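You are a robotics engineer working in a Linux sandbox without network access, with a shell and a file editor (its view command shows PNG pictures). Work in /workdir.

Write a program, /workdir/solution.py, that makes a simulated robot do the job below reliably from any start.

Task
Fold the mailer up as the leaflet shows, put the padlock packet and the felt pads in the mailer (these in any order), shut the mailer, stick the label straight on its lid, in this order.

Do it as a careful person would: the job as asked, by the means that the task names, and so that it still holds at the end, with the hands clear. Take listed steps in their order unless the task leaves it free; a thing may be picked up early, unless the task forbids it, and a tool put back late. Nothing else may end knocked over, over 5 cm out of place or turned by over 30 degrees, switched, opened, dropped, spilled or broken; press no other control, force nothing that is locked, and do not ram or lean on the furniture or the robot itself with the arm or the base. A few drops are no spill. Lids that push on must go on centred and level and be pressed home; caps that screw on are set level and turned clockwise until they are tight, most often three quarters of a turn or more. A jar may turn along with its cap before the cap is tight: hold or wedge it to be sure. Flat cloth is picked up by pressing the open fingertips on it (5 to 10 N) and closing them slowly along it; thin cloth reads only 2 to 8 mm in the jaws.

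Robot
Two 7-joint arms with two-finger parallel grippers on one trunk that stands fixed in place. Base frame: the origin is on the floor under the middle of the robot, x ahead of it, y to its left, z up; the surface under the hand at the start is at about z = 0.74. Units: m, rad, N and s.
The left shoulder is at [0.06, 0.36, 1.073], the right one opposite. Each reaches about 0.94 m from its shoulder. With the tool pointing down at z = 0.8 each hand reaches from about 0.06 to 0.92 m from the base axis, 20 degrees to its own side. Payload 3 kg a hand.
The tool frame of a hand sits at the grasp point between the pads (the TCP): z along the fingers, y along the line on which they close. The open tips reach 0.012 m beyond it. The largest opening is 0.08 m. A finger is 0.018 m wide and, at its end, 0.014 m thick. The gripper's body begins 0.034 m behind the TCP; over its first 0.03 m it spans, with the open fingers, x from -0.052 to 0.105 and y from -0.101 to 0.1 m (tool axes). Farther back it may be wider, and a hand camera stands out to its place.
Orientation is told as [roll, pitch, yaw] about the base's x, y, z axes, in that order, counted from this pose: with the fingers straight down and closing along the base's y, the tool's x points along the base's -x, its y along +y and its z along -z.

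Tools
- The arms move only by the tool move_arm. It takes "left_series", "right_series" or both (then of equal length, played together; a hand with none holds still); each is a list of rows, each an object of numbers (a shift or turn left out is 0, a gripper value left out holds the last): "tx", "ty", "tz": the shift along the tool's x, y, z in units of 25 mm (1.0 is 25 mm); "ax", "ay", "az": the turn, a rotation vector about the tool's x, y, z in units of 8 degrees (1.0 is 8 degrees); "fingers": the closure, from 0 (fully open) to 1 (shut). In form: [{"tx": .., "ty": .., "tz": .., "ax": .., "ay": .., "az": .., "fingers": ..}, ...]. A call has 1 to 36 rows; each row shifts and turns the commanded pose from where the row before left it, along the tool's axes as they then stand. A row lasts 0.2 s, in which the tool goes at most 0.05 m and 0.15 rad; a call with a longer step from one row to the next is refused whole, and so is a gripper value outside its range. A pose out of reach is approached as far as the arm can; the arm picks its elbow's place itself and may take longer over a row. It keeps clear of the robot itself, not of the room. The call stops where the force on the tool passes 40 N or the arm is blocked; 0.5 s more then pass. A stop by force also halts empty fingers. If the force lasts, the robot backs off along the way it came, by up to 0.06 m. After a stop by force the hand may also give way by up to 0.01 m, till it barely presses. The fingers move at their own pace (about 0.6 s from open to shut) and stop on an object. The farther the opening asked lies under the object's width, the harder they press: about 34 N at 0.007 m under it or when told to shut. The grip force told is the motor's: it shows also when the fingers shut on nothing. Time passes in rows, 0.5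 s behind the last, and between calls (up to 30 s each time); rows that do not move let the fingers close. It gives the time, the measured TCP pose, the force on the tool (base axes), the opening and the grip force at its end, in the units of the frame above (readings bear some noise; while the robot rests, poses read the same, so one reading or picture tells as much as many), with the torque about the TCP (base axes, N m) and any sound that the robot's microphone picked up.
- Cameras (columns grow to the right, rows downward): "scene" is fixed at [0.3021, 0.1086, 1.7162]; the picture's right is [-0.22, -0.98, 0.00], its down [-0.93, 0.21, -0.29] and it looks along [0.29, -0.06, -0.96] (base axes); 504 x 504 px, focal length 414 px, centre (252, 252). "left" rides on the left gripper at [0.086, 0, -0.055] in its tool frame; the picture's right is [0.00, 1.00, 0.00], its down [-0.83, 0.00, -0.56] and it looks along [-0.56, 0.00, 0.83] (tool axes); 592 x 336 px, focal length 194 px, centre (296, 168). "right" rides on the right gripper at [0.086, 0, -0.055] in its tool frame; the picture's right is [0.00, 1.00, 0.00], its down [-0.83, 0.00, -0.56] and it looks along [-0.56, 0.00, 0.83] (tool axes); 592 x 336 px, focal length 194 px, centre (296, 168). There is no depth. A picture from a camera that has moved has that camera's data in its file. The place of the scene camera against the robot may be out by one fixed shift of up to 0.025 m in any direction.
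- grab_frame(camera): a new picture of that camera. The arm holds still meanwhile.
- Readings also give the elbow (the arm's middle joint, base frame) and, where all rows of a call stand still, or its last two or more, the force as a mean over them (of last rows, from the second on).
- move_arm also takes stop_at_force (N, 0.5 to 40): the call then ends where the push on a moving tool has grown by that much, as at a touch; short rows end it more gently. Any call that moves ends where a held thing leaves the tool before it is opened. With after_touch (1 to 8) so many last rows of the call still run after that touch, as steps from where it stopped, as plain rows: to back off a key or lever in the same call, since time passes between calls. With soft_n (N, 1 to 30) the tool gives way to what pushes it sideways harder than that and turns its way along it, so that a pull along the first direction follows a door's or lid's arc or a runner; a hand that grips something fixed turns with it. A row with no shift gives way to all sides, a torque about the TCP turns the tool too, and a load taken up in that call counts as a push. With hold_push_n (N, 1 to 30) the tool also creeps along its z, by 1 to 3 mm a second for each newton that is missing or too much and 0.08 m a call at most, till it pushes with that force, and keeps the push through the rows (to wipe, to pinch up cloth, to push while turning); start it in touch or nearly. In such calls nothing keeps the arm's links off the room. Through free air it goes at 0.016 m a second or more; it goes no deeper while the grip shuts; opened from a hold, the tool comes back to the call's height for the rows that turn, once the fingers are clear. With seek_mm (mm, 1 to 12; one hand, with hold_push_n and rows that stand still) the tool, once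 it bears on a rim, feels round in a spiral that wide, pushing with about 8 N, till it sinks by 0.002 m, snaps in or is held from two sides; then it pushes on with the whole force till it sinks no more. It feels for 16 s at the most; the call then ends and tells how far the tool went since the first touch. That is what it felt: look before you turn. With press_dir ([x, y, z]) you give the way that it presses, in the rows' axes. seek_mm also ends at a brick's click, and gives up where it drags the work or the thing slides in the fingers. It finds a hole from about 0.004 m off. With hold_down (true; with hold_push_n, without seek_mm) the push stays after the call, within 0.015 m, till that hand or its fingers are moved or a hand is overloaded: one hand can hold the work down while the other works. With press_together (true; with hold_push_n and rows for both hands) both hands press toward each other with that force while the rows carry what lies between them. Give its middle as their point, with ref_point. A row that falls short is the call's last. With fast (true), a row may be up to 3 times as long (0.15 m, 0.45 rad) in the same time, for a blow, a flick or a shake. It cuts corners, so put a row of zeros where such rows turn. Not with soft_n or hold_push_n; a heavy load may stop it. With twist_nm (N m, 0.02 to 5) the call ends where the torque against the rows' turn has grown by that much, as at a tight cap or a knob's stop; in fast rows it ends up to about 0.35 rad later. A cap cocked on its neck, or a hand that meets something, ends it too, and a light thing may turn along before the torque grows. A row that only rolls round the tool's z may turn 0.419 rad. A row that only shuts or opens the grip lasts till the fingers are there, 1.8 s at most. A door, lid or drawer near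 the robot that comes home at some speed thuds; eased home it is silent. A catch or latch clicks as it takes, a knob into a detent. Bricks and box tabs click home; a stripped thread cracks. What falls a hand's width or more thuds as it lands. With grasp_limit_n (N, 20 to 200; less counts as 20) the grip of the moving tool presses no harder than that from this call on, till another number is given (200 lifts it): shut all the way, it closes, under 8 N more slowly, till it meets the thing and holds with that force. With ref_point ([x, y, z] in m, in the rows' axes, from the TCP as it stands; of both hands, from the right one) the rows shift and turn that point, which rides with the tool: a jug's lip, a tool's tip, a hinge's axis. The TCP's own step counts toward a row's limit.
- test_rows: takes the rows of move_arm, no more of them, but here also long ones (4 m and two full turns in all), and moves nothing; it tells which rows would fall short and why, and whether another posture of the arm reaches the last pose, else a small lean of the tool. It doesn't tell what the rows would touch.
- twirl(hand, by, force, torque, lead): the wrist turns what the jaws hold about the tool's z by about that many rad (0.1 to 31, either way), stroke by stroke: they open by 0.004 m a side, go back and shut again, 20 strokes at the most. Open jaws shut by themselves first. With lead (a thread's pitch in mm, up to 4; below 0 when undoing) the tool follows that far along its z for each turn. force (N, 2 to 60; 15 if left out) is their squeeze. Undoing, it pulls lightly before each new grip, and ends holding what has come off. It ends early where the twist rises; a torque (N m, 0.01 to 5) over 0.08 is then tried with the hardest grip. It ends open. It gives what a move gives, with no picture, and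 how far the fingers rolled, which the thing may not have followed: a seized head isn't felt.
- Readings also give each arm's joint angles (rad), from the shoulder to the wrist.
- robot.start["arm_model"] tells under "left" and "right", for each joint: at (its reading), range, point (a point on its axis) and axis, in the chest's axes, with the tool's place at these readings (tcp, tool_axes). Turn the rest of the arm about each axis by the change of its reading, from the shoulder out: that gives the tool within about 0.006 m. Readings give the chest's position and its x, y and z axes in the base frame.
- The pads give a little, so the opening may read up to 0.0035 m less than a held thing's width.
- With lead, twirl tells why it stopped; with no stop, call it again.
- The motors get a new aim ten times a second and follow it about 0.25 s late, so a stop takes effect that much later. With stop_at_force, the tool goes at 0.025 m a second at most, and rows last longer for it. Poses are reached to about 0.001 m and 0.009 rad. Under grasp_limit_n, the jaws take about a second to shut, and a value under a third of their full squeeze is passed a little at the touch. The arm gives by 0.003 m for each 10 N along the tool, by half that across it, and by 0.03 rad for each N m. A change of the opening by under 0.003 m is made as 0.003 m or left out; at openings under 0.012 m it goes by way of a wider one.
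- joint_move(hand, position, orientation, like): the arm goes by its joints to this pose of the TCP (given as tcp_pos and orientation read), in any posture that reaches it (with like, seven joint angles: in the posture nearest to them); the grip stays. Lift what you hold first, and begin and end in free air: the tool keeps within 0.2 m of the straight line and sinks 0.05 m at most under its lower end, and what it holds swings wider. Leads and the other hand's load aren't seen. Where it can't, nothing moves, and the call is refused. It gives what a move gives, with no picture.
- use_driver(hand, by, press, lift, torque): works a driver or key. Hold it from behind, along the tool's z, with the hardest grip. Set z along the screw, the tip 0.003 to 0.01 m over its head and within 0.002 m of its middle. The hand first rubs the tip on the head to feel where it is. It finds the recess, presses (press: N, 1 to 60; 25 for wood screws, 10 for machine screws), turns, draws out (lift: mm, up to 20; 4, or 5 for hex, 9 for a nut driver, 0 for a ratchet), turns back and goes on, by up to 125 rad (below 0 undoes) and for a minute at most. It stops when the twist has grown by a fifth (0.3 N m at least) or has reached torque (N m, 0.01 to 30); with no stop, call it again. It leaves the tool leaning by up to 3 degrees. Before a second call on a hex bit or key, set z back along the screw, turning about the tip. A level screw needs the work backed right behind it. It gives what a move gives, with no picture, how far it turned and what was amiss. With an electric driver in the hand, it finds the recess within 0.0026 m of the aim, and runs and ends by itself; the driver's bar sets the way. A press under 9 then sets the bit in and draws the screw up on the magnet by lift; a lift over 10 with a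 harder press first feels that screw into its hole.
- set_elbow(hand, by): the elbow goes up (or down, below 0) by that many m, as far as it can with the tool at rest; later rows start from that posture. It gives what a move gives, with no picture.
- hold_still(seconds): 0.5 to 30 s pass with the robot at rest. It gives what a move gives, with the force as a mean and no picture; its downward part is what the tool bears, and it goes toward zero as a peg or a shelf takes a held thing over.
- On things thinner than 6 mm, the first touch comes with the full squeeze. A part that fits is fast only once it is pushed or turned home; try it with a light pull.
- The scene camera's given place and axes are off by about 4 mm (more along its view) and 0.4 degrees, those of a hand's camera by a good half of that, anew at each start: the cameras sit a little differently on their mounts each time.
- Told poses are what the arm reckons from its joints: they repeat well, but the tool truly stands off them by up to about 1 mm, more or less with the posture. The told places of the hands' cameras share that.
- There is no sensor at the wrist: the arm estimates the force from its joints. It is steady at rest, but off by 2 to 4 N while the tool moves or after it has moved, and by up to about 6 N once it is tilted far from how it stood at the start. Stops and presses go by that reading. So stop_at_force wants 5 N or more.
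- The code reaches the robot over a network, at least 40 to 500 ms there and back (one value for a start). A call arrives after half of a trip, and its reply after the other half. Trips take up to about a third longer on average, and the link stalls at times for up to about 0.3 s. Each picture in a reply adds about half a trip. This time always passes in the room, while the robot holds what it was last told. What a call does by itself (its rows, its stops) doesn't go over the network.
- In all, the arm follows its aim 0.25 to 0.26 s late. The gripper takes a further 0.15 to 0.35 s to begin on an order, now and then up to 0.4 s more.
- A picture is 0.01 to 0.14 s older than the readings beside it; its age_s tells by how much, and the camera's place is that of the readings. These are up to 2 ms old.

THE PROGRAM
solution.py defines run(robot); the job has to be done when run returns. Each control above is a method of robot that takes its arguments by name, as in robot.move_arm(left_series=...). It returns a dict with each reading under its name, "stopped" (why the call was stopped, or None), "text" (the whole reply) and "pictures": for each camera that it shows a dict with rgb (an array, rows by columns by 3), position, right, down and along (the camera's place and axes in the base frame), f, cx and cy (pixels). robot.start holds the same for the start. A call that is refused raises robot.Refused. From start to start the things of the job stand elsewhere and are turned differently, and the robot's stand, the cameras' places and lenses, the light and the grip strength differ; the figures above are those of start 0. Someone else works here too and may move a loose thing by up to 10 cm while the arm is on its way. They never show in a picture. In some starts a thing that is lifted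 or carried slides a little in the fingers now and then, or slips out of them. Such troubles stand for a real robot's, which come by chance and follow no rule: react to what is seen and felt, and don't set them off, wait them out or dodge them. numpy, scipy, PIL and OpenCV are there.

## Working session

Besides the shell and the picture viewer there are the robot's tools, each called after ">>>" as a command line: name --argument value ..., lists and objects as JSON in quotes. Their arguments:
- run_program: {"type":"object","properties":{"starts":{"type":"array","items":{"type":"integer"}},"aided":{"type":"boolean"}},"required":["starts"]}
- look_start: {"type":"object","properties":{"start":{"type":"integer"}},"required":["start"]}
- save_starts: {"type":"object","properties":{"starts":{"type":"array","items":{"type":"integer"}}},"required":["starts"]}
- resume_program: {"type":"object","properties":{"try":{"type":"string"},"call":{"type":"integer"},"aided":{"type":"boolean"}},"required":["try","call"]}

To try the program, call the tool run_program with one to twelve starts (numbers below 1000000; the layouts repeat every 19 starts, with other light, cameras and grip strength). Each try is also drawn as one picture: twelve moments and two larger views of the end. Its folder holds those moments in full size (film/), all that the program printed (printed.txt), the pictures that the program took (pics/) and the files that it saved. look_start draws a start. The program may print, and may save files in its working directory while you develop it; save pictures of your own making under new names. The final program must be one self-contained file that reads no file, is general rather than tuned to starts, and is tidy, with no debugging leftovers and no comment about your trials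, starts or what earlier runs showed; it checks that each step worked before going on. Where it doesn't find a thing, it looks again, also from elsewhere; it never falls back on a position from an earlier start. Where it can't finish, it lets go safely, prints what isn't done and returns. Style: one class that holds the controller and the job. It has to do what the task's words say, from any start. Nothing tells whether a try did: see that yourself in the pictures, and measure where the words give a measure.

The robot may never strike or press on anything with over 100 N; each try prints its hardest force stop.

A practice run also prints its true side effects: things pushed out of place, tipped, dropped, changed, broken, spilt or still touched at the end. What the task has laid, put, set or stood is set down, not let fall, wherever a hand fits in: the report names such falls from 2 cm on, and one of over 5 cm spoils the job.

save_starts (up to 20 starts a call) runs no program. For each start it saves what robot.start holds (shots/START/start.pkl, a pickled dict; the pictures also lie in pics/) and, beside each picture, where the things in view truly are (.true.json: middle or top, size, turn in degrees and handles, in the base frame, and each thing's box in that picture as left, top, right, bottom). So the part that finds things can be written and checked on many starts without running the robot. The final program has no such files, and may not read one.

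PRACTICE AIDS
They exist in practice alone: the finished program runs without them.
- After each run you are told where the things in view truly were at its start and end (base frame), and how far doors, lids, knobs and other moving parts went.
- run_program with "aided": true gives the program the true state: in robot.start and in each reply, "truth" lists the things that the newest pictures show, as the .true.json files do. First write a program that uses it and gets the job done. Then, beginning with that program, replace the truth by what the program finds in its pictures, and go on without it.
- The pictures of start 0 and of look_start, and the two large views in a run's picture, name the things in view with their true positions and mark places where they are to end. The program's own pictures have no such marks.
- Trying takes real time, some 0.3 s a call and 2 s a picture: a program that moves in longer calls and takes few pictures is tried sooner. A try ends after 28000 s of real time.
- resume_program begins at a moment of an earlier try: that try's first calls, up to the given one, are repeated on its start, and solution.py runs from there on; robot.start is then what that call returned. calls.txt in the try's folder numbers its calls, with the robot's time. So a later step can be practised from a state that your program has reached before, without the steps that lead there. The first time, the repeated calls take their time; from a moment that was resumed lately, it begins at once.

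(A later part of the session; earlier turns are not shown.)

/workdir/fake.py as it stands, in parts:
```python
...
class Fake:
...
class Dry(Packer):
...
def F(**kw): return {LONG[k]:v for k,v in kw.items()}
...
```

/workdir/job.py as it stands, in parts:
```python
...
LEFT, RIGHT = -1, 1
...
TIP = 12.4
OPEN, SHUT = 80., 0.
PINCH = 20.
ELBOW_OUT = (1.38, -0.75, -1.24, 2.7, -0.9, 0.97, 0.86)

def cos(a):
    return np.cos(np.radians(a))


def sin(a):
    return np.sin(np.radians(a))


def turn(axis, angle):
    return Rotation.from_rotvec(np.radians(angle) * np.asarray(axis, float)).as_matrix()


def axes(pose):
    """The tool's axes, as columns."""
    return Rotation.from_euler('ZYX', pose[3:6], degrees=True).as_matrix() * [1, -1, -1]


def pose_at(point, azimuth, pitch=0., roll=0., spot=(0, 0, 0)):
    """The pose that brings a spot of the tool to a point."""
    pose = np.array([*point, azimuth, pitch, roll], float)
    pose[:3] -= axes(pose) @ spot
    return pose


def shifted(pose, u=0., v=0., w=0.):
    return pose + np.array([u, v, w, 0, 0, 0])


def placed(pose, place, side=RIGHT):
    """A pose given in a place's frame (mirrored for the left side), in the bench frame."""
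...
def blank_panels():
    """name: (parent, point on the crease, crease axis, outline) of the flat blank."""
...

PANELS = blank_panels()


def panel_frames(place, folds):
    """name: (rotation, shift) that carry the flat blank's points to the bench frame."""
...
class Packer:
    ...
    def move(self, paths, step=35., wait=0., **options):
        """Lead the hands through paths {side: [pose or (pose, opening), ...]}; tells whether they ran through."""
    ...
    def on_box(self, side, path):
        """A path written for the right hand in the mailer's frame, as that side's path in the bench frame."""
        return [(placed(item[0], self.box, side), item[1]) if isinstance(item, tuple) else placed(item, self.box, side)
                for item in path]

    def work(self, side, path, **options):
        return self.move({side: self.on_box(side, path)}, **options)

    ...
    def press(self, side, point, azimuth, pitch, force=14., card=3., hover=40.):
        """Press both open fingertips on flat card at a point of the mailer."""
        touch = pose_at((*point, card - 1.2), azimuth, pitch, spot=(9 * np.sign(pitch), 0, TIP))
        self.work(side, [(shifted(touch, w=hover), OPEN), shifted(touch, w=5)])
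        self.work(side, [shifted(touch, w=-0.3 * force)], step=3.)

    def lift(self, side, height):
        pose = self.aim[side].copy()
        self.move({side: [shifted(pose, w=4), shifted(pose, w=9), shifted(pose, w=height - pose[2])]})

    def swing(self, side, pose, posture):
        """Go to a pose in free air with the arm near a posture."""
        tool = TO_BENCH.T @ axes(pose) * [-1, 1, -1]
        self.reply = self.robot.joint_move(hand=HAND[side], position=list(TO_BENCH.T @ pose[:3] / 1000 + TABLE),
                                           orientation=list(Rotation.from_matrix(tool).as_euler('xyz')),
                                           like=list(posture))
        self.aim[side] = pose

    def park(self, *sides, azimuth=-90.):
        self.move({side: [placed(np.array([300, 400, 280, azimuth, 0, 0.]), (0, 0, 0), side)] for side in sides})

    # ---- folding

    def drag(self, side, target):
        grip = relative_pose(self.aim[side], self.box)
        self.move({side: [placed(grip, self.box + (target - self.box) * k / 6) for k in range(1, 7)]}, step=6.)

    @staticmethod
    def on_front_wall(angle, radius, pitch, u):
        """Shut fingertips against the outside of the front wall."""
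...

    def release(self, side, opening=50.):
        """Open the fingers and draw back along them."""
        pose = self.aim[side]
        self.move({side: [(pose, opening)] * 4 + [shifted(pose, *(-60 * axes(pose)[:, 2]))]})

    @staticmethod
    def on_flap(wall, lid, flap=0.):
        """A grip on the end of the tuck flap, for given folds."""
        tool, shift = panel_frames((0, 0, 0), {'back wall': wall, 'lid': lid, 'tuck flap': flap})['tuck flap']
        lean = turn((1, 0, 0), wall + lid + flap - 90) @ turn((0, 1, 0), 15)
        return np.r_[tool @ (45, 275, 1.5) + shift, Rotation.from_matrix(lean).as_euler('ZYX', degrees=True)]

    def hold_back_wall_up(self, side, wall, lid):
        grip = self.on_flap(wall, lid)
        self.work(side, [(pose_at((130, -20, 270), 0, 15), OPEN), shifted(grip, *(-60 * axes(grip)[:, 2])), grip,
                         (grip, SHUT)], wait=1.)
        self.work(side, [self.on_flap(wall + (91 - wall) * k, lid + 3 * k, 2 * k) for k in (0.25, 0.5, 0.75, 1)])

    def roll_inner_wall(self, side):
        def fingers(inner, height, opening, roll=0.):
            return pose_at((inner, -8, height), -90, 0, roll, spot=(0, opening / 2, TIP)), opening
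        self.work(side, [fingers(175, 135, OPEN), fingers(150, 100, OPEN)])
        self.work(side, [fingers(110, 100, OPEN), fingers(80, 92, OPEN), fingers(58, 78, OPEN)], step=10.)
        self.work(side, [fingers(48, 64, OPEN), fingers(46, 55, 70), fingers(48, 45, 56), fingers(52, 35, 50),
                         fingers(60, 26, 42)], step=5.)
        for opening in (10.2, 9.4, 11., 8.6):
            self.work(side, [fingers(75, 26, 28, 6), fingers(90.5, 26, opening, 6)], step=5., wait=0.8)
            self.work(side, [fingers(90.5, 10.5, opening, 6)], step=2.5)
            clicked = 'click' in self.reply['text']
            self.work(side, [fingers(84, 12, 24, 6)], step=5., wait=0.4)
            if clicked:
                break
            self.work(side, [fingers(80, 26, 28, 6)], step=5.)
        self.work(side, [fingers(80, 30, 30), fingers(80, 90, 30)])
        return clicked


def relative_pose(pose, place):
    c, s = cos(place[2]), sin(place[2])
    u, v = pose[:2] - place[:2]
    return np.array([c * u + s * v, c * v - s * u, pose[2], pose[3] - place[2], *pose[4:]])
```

```bash
cd /workdir; cp job.py job_old1.py; python3 - <<'E'
s=open('job.py').read()
a=s.index("    # ---- folding"); b=s.index("def relative_pose")
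s=s[:a]+'''    def release(self, side, opening=50.):
        """Open the fingers and draw back along them."""
        pose = self.aim[side]
        self.move({side: [(pose, opening)] * 4 + [shifted(pose, *(-60 * axes(pose)[:, 2]))]})

    # ---- walls

    def drag(self, side, target):
        grip = relative_pose(self.aim[side], self.box)
        self.move({side: [placed(grip, self.box + (target - self.box) * k / 6) for k in range(1, 7)]}, step=6.)

    @staticmethod
    def on_wall(end, angle, radius, pitch):
        """Shut fingertips against the outside of the front (-1) or back (1) wall."""
        return pose_at((38, end * (59 + radius * cos(angle) + 1.5 * sin(angle)), 1.5 + radius * sin(angle) - 1.5 * cos(angle)),
                       90 * end, pitch, spot=(-9, 0, TIP))

    def bend_front_crease(self):
        def arc(angle):
            return self.on_wall(-1, angle, np.interp(angle, [-9, 10, 40], [58, 55, 50]), np.interp(angle, [-9, 30], [20, 30]))
        start = arc(-9)
        self.work(LEFT, [(shifted(start, v=-18, w=70), SHUT), shifted(start, v=-18), start]
                  + [arc(a) for a in range(-5, 81, 5)], wait=2.)
        self.work(LEFT, [arc(a) for a in range(70, 29, -10)] + [shifted(arc(30), v=-10)])

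    def bend_back_crease(self):
        """With the back wall held down, raise the base by the front wall."""
        def arc(angle):
            radius = np.interp(angle, [8, 25], [160, 146])
            return pose_at((40, 59 - radius * cos(angle), 1.5 + radius * sin(angle)), -90,
                           np.interp(angle, [8, 40], [30, 42]), spot=(-9, 0, TIP))
        self.work(LEFT, [arc(a) for a in range(8, 45, 4)])
        self.work(LEFT, [arc(a) for a in range(50, 81, 6)], wait=3.)
        self.work(LEFT, [arc(a) for a in range(74, 43, -10)] + [shifted(arc(44), v=-35)])

    def tip_onto_base(self):
        def arc(angle):
            return pose_at((30, 59 - 90 * cos(angle), 3 + 90 * sin(angle)), -90, 0, spot=(9, 0, TIP))
        self.lift(RIGHT, 40)
        self.work(RIGHT, [pose_at((60, 130, 150), 90, 20), pose_at((230, 170, 240), 20, 10)])
        self.work(LEFT, [pose_at((30, -95, 185), -90, 10), (pose_at((30, 25, 180), -90, 0), OPEN), arc(62)])
        self.work(LEFT, [arc(a) for a in range(55, 9, -5)], step=6.)

    def fold_back_wall(self):
        def hook(angle):
            out = 1.5 + 13 * sin(angle)
            return pose_at((72, 59 + 205 * cos(angle) + out * sin(angle), 1.5 + 205 * sin(angle) - out * cos(angle)),
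                           0, 28, spot=(-9, 0, TIP))

        def arc(angle):
            return self.on_wall(1, angle, np.interp(angle, [100, 140], [50, 56]), np.interp(angle, [90, 140], [45, 38]))
        start = hook(14)
        self.work(RIGHT, [(shifted(start, u=60, w=120), SHUT), shifted(start, u=45, w=10), start])
        self.work(RIGHT, [hook(a) for a in range(20, 111, 10)], wait=2.)
        self.work(RIGHT, [hook(90), hook(70), shifted(hook(55), u=50)])
        self.work(RIGHT, [pose_at((190, 200, 170), 45, 30), pose_at((170, 190, 80), 90, 45), shifted(arc(55), v=70, w=5)])
        self.work(RIGHT, [arc(a) for a in range(60, 141, 10)])
        self.work(RIGHT, [arc(a) for a in range(145, 168, 3)], step=3., wait=6.)
        self.work(RIGHT, [arc(a) for a in range(160, 79, -10)] + [shifted(arc(80), v=80), shifted(arc(80), u=150, v=80, w=50)])

    def fold_front_wall(self):
        def arc(angle):
            return self.on_wall(-1, angle, np.interp(angle, [100, 140], [51, 57]), np.interp(angle, [30, 60], [30, 35]))
        hold = pose_at((155, 22, 1.8), 90, 0, spot=(0, 0, TIP))
        self.lift(LEFT, 35)
        self.move({RIGHT: self.on_box(RIGHT, [pose_at((230, 100, 130), 90, 10), (shifted(hold, u=50, w=60), OPEN),
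                                              shifted(hold, u=30, w=12), shifted(hold, w=6)]),
                   LEFT: self.on_box(LEFT, [pose_at((30, -20, 40), -90, 10), pose_at((30, -30, 110), -90, 10),
                                            (pose_at((30, -135, 100), -90, 20), SHUT)])})
        self.work(RIGHT, [shifted(hold, w=-4.5)], step=3.)
        self.work(LEFT, [shifted(arc(30), v=-25), arc(30)] + [arc(a) for a in range(40, 141, 10)])
        self.work(LEFT, [arc(a) for a in range(145, 165, 3)], step=3., wait=6.)
        self.work(LEFT, [arc(a) for a in range(160, 69, -10)] + [shifted(arc(70), v=-15, w=40)])

    # ---- sides

    def pinch_front_wall(self, side):
        self.work(side, [(shifted(HOLD, u=25, w=60), 50), shifted(HOLD, u=12, w=30), HOLD, (HOLD, SHUT)], wait=1.)
        self.work(side, [shifted(HOLD, w=-1.5)])

    @staticmethod
    def on_ear(end, angle):
        """The back of the inner open finger against the outside of the front (-1) or back (1) ear."""
        along, out = np.array([cos(angle), -end * sin(angle)]), np.array([sin(angle), end * cos(angle)])
        middle = (95, 59 * end) + 38 * along + (9 * abs(out[1]) + 8.5 * abs(out[0]) + 1.5) * out
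        return pose_at((*middle, 36), -90, 15 * end, spot=(0, 48.5, TIP))

    def fold_ears(self, side):
        def fork(angle):
            point = (95 + 43 * cos(angle) + 2 * sin(angle), 59 - 43 * sin(angle) + 2 * cos(angle), 30)
            return pose_at(point, -np.interp(angle, [0, 90], [0, 65]), np.interp(angle, [10, 70], [30, 10]),
                           spot=(0, -25, TIP))
        start = shifted(fork(-20), v=28)
        self.work(side, [(shifted(start, u=90, w=70), 50), shifted(start, u=45, w=10), start])
        self.work(side, [fork(a) for a in range(-20, 101, 15)], wait=2.)
        self.work(side, [fork(75), shifted(fork(55), u=10, v=-10, w=45)])
        start = self.on_ear(1, 35)
        self.work(side, [(shifted(start, u=25, v=-25, w=40), OPEN), shifted(start, u=25, v=-15), start])
        self.work(side, [self.on_ear(1, a) for a in range(60, 166, 15)], wait=4.)
        self.work(side, [self.on_ear(1, a) for a in range(140, 79, -20)])
        start = self.on_ear(-1, -50)
        self.work(side, [shifted(self.on_ear(1, 80), v=-20, w=45), shifted(start, w=45), start])
        self.work(side, [self.on_ear(-1, a) for a in range(-40, 156, 15)], wait=4.)
        self.work(side, [self.on_ear(-1, a) for a in range(140, 79, -20)] + [shifted(self.on_ear(-1, 80), u=10, w=50)])

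    def raise_side_wall(self, side):
        def tilted(angle):
            return np.r_[(98, 0, 0) + turn((0, 1, 0), angle) @ (HOLD[:3] - (98, 0, 0)), HOLD[3:] + (0, angle, 0)]

        def arc(angle):
            return pose_at((98 + 118 * cos(angle) + 1.5 * sin(angle), -35, 1.5 + 118 * sin(angle) - 1.5 * cos(angle)),
                           0, np.interp(angle, [20, 60, 90], [25, 30, 25]), spot=(-9, 0, TIP))

        def over(angle):
            return pose_at((93 - 45 * sin(angle) + 1.5 * cos(angle), -35, 66 + 45 * cos(angle) + 1.5 * sin(angle)),
                           0, np.interp(angle, [0, 60], [25, 10]), spot=(-9, 0, TIP))
        holder = -side
        self.move({holder: self.on_box(holder, [tilted(a) for a in (3, 6, 9)]),
                   side: self.on_box(side, [pose_at((230, -35, 130), -45, 10), (pose_at((270, -35, 110), 0, 25), SHUT)])})
        self.work(side, [shifted(arc(18), u=40), arc(18), arc(27)])
        self.move({holder: self.on_box(holder, [tilted(a) for a in (6, 3, 0)] + [shifted(HOLD, w=-1.5)]),
                   side: self.on_box(side, [arc(a) for a in (32, 37, 42, 47)])})
        self.work(side, [arc(a) for a in range(55, 91, 7)] + [over(a) for a in range(10, 101, 10)], wait=3.)
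        self.work(side, [over(a) for a in range(80, 19, -20)] + [shifted(over(20), u=50, w=20)])

    def roll_inner_wall(self, side):
        def fingers(inner, height, opening, roll=0.):
            return pose_at((inner, -8, height), -90, 0, roll, spot=(0, opening / 2, TIP)), opening
        self.work(side, [fingers(175, 135, OPEN), fingers(150, 100, OPEN)])
        self.work(side, [fingers(110, 100, OPEN), fingers(80, 92, OPEN), fingers(58, 78, OPEN)], step=10.)
        self.work(side, [fingers(48, 64, OPEN), fingers(46, 55, 70), fingers(48, 45, 56), fingers(52, 35, 50),
                         fingers(60, 26, 42)], step=5.)
        self.move({-side: [(self.aim[-side], 14)]}, wait=0.4)
        for opening in (10.2, 9.4, 11., 8.6):
            self.work(side, [fingers(75, 26, 28, 6), fingers(90.5, 26, opening, 6)], step=5., wait=0.8)
            self.work(side, [fingers(90.5, 10.5, opening, 6)], step=2.5)
            clicked = 'click' in self.reply['text']
            self.work(side, [fingers(84, 12, 24, 6)], step=5., wait=0.4)
            if clicked:
                break
            self.work(side, [fingers(80, 26, 28, 6)], step=5.)
        self.work(side, [fingers(80, 30, 30), fingers(80, 90, 30)])
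        return clicked

    # ---- lid

    @staticmethod
    def on_flap(lid, flap=0.):
        """A grip on the end of the tuck flap, for given folds."""
        tool, shift = panel_frames((0, 0, 0), {'back wall': 90, 'lid': lid, 'tuck flap': flap})['tuck flap']
        lean = turn((1, 0, 0), lid + flap) @ turn((0, 1, 0), 15)
        return np.r_[tool @ (45, 275, 1.5) + shift, Rotation.from_matrix(lean).as_euler('ZYX', degrees=True)]

    def pinch_flap(self, side, lid):
        grip = self.on_flap(lid)
        self.work(side, [(shifted(grip, u=90, w=50), OPEN), shifted(grip, *(-45 * axes(grip)[:, 2])), grip, (grip, SHUT)], wait=1.)

    def fold_wing(self, side, lid):
        def arc(angle):
            along, out = np.array([cos(angle), sin(angle)]), np.array([sin(angle), -cos(angle)])
            u, depth = (87.2, 0) + 42 * along + (9 * abs(out[1]) + 8.5 * abs(out[0]) + 1.5) * out
            point = (u, 59 - 70 * sin(lid) - depth * cos(lid), 64.4 + 70 * cos(lid) - depth * sin(lid))
            return pose_at(point, -90, 0, -10, spot=(0, 48.5, TIP))
        start = arc(-12)
        self.work(side, [(shifted(start, u=45, v=-40, w=60), OPEN), shifted(start, u=35), start])
        self.work(side, [arc(a) for a in range(5, 156, 15)], wait=4.)
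        self.work(side, [arc(a) for a in range(140, 79, -20)] + [shifted(arc(80), u=50, w=30)])

    def press_side_wall(self, side):
        touch = pose_at((100, 0, 65.5), 0, 42, spot=(0, 0, TIP))
        self.work(side, [(shifted(touch, u=70, w=70), 60), shifted(touch, u=15, w=20), shifted(touch, w=4)])
        self.work(side, [shifted(touch, w=-3.5)], step=2.)

    def fold_tuck_flap(self, side, lid):
        self.work(side, [self.on_flap(lid + (-40 - lid) * a / 96, a) for a in range(8, 97, 8)], wait=3.)
        self.work(side, [self.on_flap(-40 + (96 - a) / 4, a) for a in range(86, 55, -10)])
        self.release(side)

    def shut_lid(self, side):
        def push(lid, flap, pitch):
            tool, shift = panel_frames((0, 0, 0), {'back wall': 90, 'lid': lid, 'tuck flap': flap})['tuck flap']
            return pose_at(tool @ (10, 268, 0) + shift, -90, pitch, spot=(-9, 0, TIP))
        start = push(-45, 55, -20)
        self.work(side, [(shifted(start, u=70, v=-60, w=80), SHUT), shifted(start, v=15, w=60), shifted(start, v=15)])
        self.work(side, [push(lid, np.interp(lid, [0, 50], [58, 78]), np.interp(lid, [-30, 10, 50], [-20, 0, 20]))
                         for lid in range(-40, 51, 5)])
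        self.work(side, [push(53, 88, 26), push(55, 100, 32), push(56, 110, 35)], step=5.)
        self.work(side, [push(60, 110, 35), push(65, 109, 35), push(70, 106, 35), push(74, 103, 35)], step=5.)
        self.work(side, [shifted(push(74, 103, 35), v=-12, w=4), pose_at((10, -75, 150), -90, 10)])
        top = pose_at((10, -40, 66), -90, 0, spot=(0, 0, TIP))
        self.work(side, [(shifted(top, w=70), 60), shifted(top, w=40)])
        self.work(side, [shifted(top, w=-5)], step=4., wait=2.)
        self.lift(side, 150)


'''+s[b:]
s=s.replace("PANELS = blank_panels()\n","PANELS = blank_panels()\nHOLD = pose_at((64, -59, 53), 0, 20)\n").replace("PINCH = 20.\n","")
open('job.py','w').write(s)
E
cat > t3.py <<'E'
from fake import *
import sys
c=Dry(Fake()); c.box=np.array([50,420,0.])
def home(*S):
    for s in S: c.swing(s,placed(np.array([280,430,200,-90,0,0.]),(0,0,0),s),ELBOW_OUT)
home(LEFT,RIGHT)
c.move({RIGHT:c.on_box(RIGHT,[pose_at((230, 170, 240), 20, 10)])})
c.press(LEFT,(30,-40),-90,15,force=15,hover=12)
c.folds=F(FW=40,BW=27); c.skip=('BW','LID','TF','lWG','rWG','lBE','rBE','base')
print('BW'); c.fold_back_wall()
c.box=np.array([30,470,0.])
c.folds=F(FW=40,BW=93,LID=-35,rBE=-35,lBE=-35); c.skip=('FW','lFE','rFE','base','rOW','rIW','rWT')
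print('FW'); c.fold_front_wall()
home(LEFT,RIGHT)
c.folds=F(FW=92,BW=90,LID=-35,rBE=-35,lBE=-35,lFE=-30,rFE=-30); c.skip=('FW',)
print('pinch'); c.pinch_front_wall(LEFT)
c.skip=('rFE','rBE')
print('ears'); c.fold_ears(RIGHT)
c.skip=('FW','rOW','rIW','rWT'); c.folds.update(F(rFE=90,rBE=90))
print('raise'); c.raise_side_wall(RIGHT)
print('roll'); c.roll_inner_wall(RIGHT)
E
python3 t3.py | cut -c1-200
```

```text
   7 L 0.34 q4 R 0.37 q4 arms 357 body/body 
   187 L 0.06 q1 R 0.61 q2 arms 250 body/f+ 
   188 L 0.05 q1 R 0.61 q2 arms 251 body/f+ 
BW
   257 L 0.05 q1 R 0.28 q2 arms 184 body/body 
   258 L 0.05 q1 R 0.31 q2 arms 69 l7/body 
   259 L 0.05 q1 R 0.44 q4 arms 75 l7/body 
   260 L 0.05 q1 R 0.02 q1 arms 162 block/f- r:cam/table 3
   261 L 0.05 q1 R 0.10 q1 arms 35 block/body r:cam/table 0
   262 L 0.05 q1 R 0.17 q2 arms 23 block/body r:cam/table -11 r:f+/table 5 r:f-/table 5
   263 L 0.05 q1 R 0.14 q1 arms 24 block/body r:cam/table -6
FW
   192 L 0.05 q1 R 0.28 q2 arms 201 body/body l:f+/table 1 l:f-/table 1
   270 L 0.10 q7 R 0.31 q2 arms 48 body/body SHORT 35 r:body/rWG 4
   274 L 0.10 q7 R 0.31 q2 arms 95 body/body r:f+/table -3 r:f-/table -3 r:body/LID 3 r:body/rWG 5 r:body/BW 3 r:body/rBE 4
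   275 L 0.00 q1 R 0.31 q2 arms -13 body/l7 SHORT 218 l:body/LID 0 l:body/TF 0 l:body/lWG 1 l:block/LID 0 l:block/TF 0 l:f+/LID 0 l:f-/LID 0
   276 L 0.00 q1 R 0.31 q2 arms 30 cam/body SHORT 183 l:body/LID 0 l:body/TF 0 l:body/lWG 1 l:block/LID 0 l:block/TF 0 l:f+/LID 0 l:f-/LID 0
   277 L 0.00 q1 R 0.31 q2 arms 30 cam/body SHORT 248 l:body/LID 0 l:body/TF 0 l:body/lWG 1 l:block/LID 0 l:block/TF 0 l:f+/LID 0 l:f-/LID 0
pinch
   282 L 0.32 q4 R 0.34 q4 arms 212 block/body 
   283 L 0.37 q1 R 0.34 q4 arms 212 block/body 
ears
   298 L 0.37 q1 R 0.34 q4 arms 177 block/body r:block/rWG 0 r:body/rWG 4
   299 L 0.37 q1 R 0.42 q2 arms 9 block/body r:body/rWG 4 r:body/FW 5
   300 L 0.37 q1 R 0.52 q4 arms 16 block/body 
   302 L 0.37 q1 R 0.48 q4 arms 86 block/body 
   303 L 0.37 q1 R 0.49 q7 arms 49 block/body 
   304 L 0.37 q1 R 0.49 q7 arms 56 block/body 
   306 L 0.37 q1 R 0.43 q4 arms 88 block/body 
   307 L 0.37 q1 R 0.47 q4 arms 46 block/body 
   308 L 0.37 q1 R 0.58 q1 arms 56 block/body 
raise
   322 L 0.38 q1 R 0.30 q4 arms 115 block/body 
   324 L 0.46 q1 R 0.38 q4 arms 240 block/block 
   325 L 0.37 q1 R 0.39 q4 arms 205 block/block 
   327 L 0.37 q1 R 0.38 q2 arms 50 block/block 
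   328 L 0.37 q1 R 0.41 q4 arms 55 block/block 
roll
   333 L 0.37 q1 R 0.39 q4 arms 127 block/body 
   334 L 0.37 q1 R 0.51 q4 arms 39 block/body 
   335 L 0.37 q1 R 0.46 q1 arms 12 block/body r:f-/rFE 4 r:f-/rBE 5
   337 L 0.37 q1 R 0.46 q1 arms 17 block/body 
   339 L 0.37 q1 R 0.43 q1 arms 13 block/body r:f-/rFE 0 r:f-/rBE 4 r:f+/rFE 3 r:f+/rBE 5
   340 L 0.37 q1 R 0.41 q1 arms 17 block/body r:f+/rFE 3 r:f+/rBE 5 r:f-/rFE 0 r:f-/rBE 4 r:body/rFE 0 r:body/rBE 6
   342 L 0.37 q1 R 0.41 q1 arms 18 block/body r:body/rFE 0
   345 L 0.37 q1 R 0.42 q1 arms 16 block/body r:body/rFE 5
   339 L 0.37 q1 R 0.42 q1 arms 11 block/body r:f-/rFE 0 r:f-/rBE 4 r:f+/rFE 3 r:f+/rBE 5
   340 L 0.37 q1 R 0.41 q1 arms 17 block/body r:f+/rFE 3 r:f+/rBE 5 r:f-/rFE 0 r:f-/rBE 4 r:body/rFE 0 r:body/rBE 6
   342 L 0.37 q1 R 0.41 q1 arms 18 block/body r:body/rFE 0
   345 L 0.37 q1 R 0.42 q1 arms 16 block/body r:body/rFE 5
   339 L 0.37 q1 R 0.42 q1 arms 11 block/body r:f-/rFE 0 r:f-/rBE 4 r:f+/rFE 3 r:f+/rBE 5
   340 L 0.37 q1 R 0.41 q1 arms 17 block/body r:f+/rFE 3 r:f+/rBE 5 r:f-/rFE 1 r:f-/rBE 4 r:body/rFE 0 r:body/rBE 6
   342 L 0.37 q1 R 0.41 q1 arms 18 block/body r:body/rFE 0
   345 L 0.37 q1 R 0.42 q1 arms 16 block/body r:body/rFE 5
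   339 L 0.37 q1 R 0.42 q1 arms 11 block/body r:f-/rFE 0 r:f+/rFE 3 r:f-/rBE 4 r:f+/rBE 5
   340 L 0.37 q1 R 0.41 q1 arms 16 block/body r:f+/rFE 3 r:f+/rBE 5 r:f-/rFE 0 r:f-/rBE 4 r:body/rFE 0 r:body/rBE 6
   342 L 0.37 q1 R 0.41 q1 arms 18 block/body r:body/rFE 0
   345 L 0.37 q1 R 0.42 q1 arms 16 block/body r:body/rFE 5
   346 L 0.37 q1 R 0.51 q1 arms 27 block/body 
```

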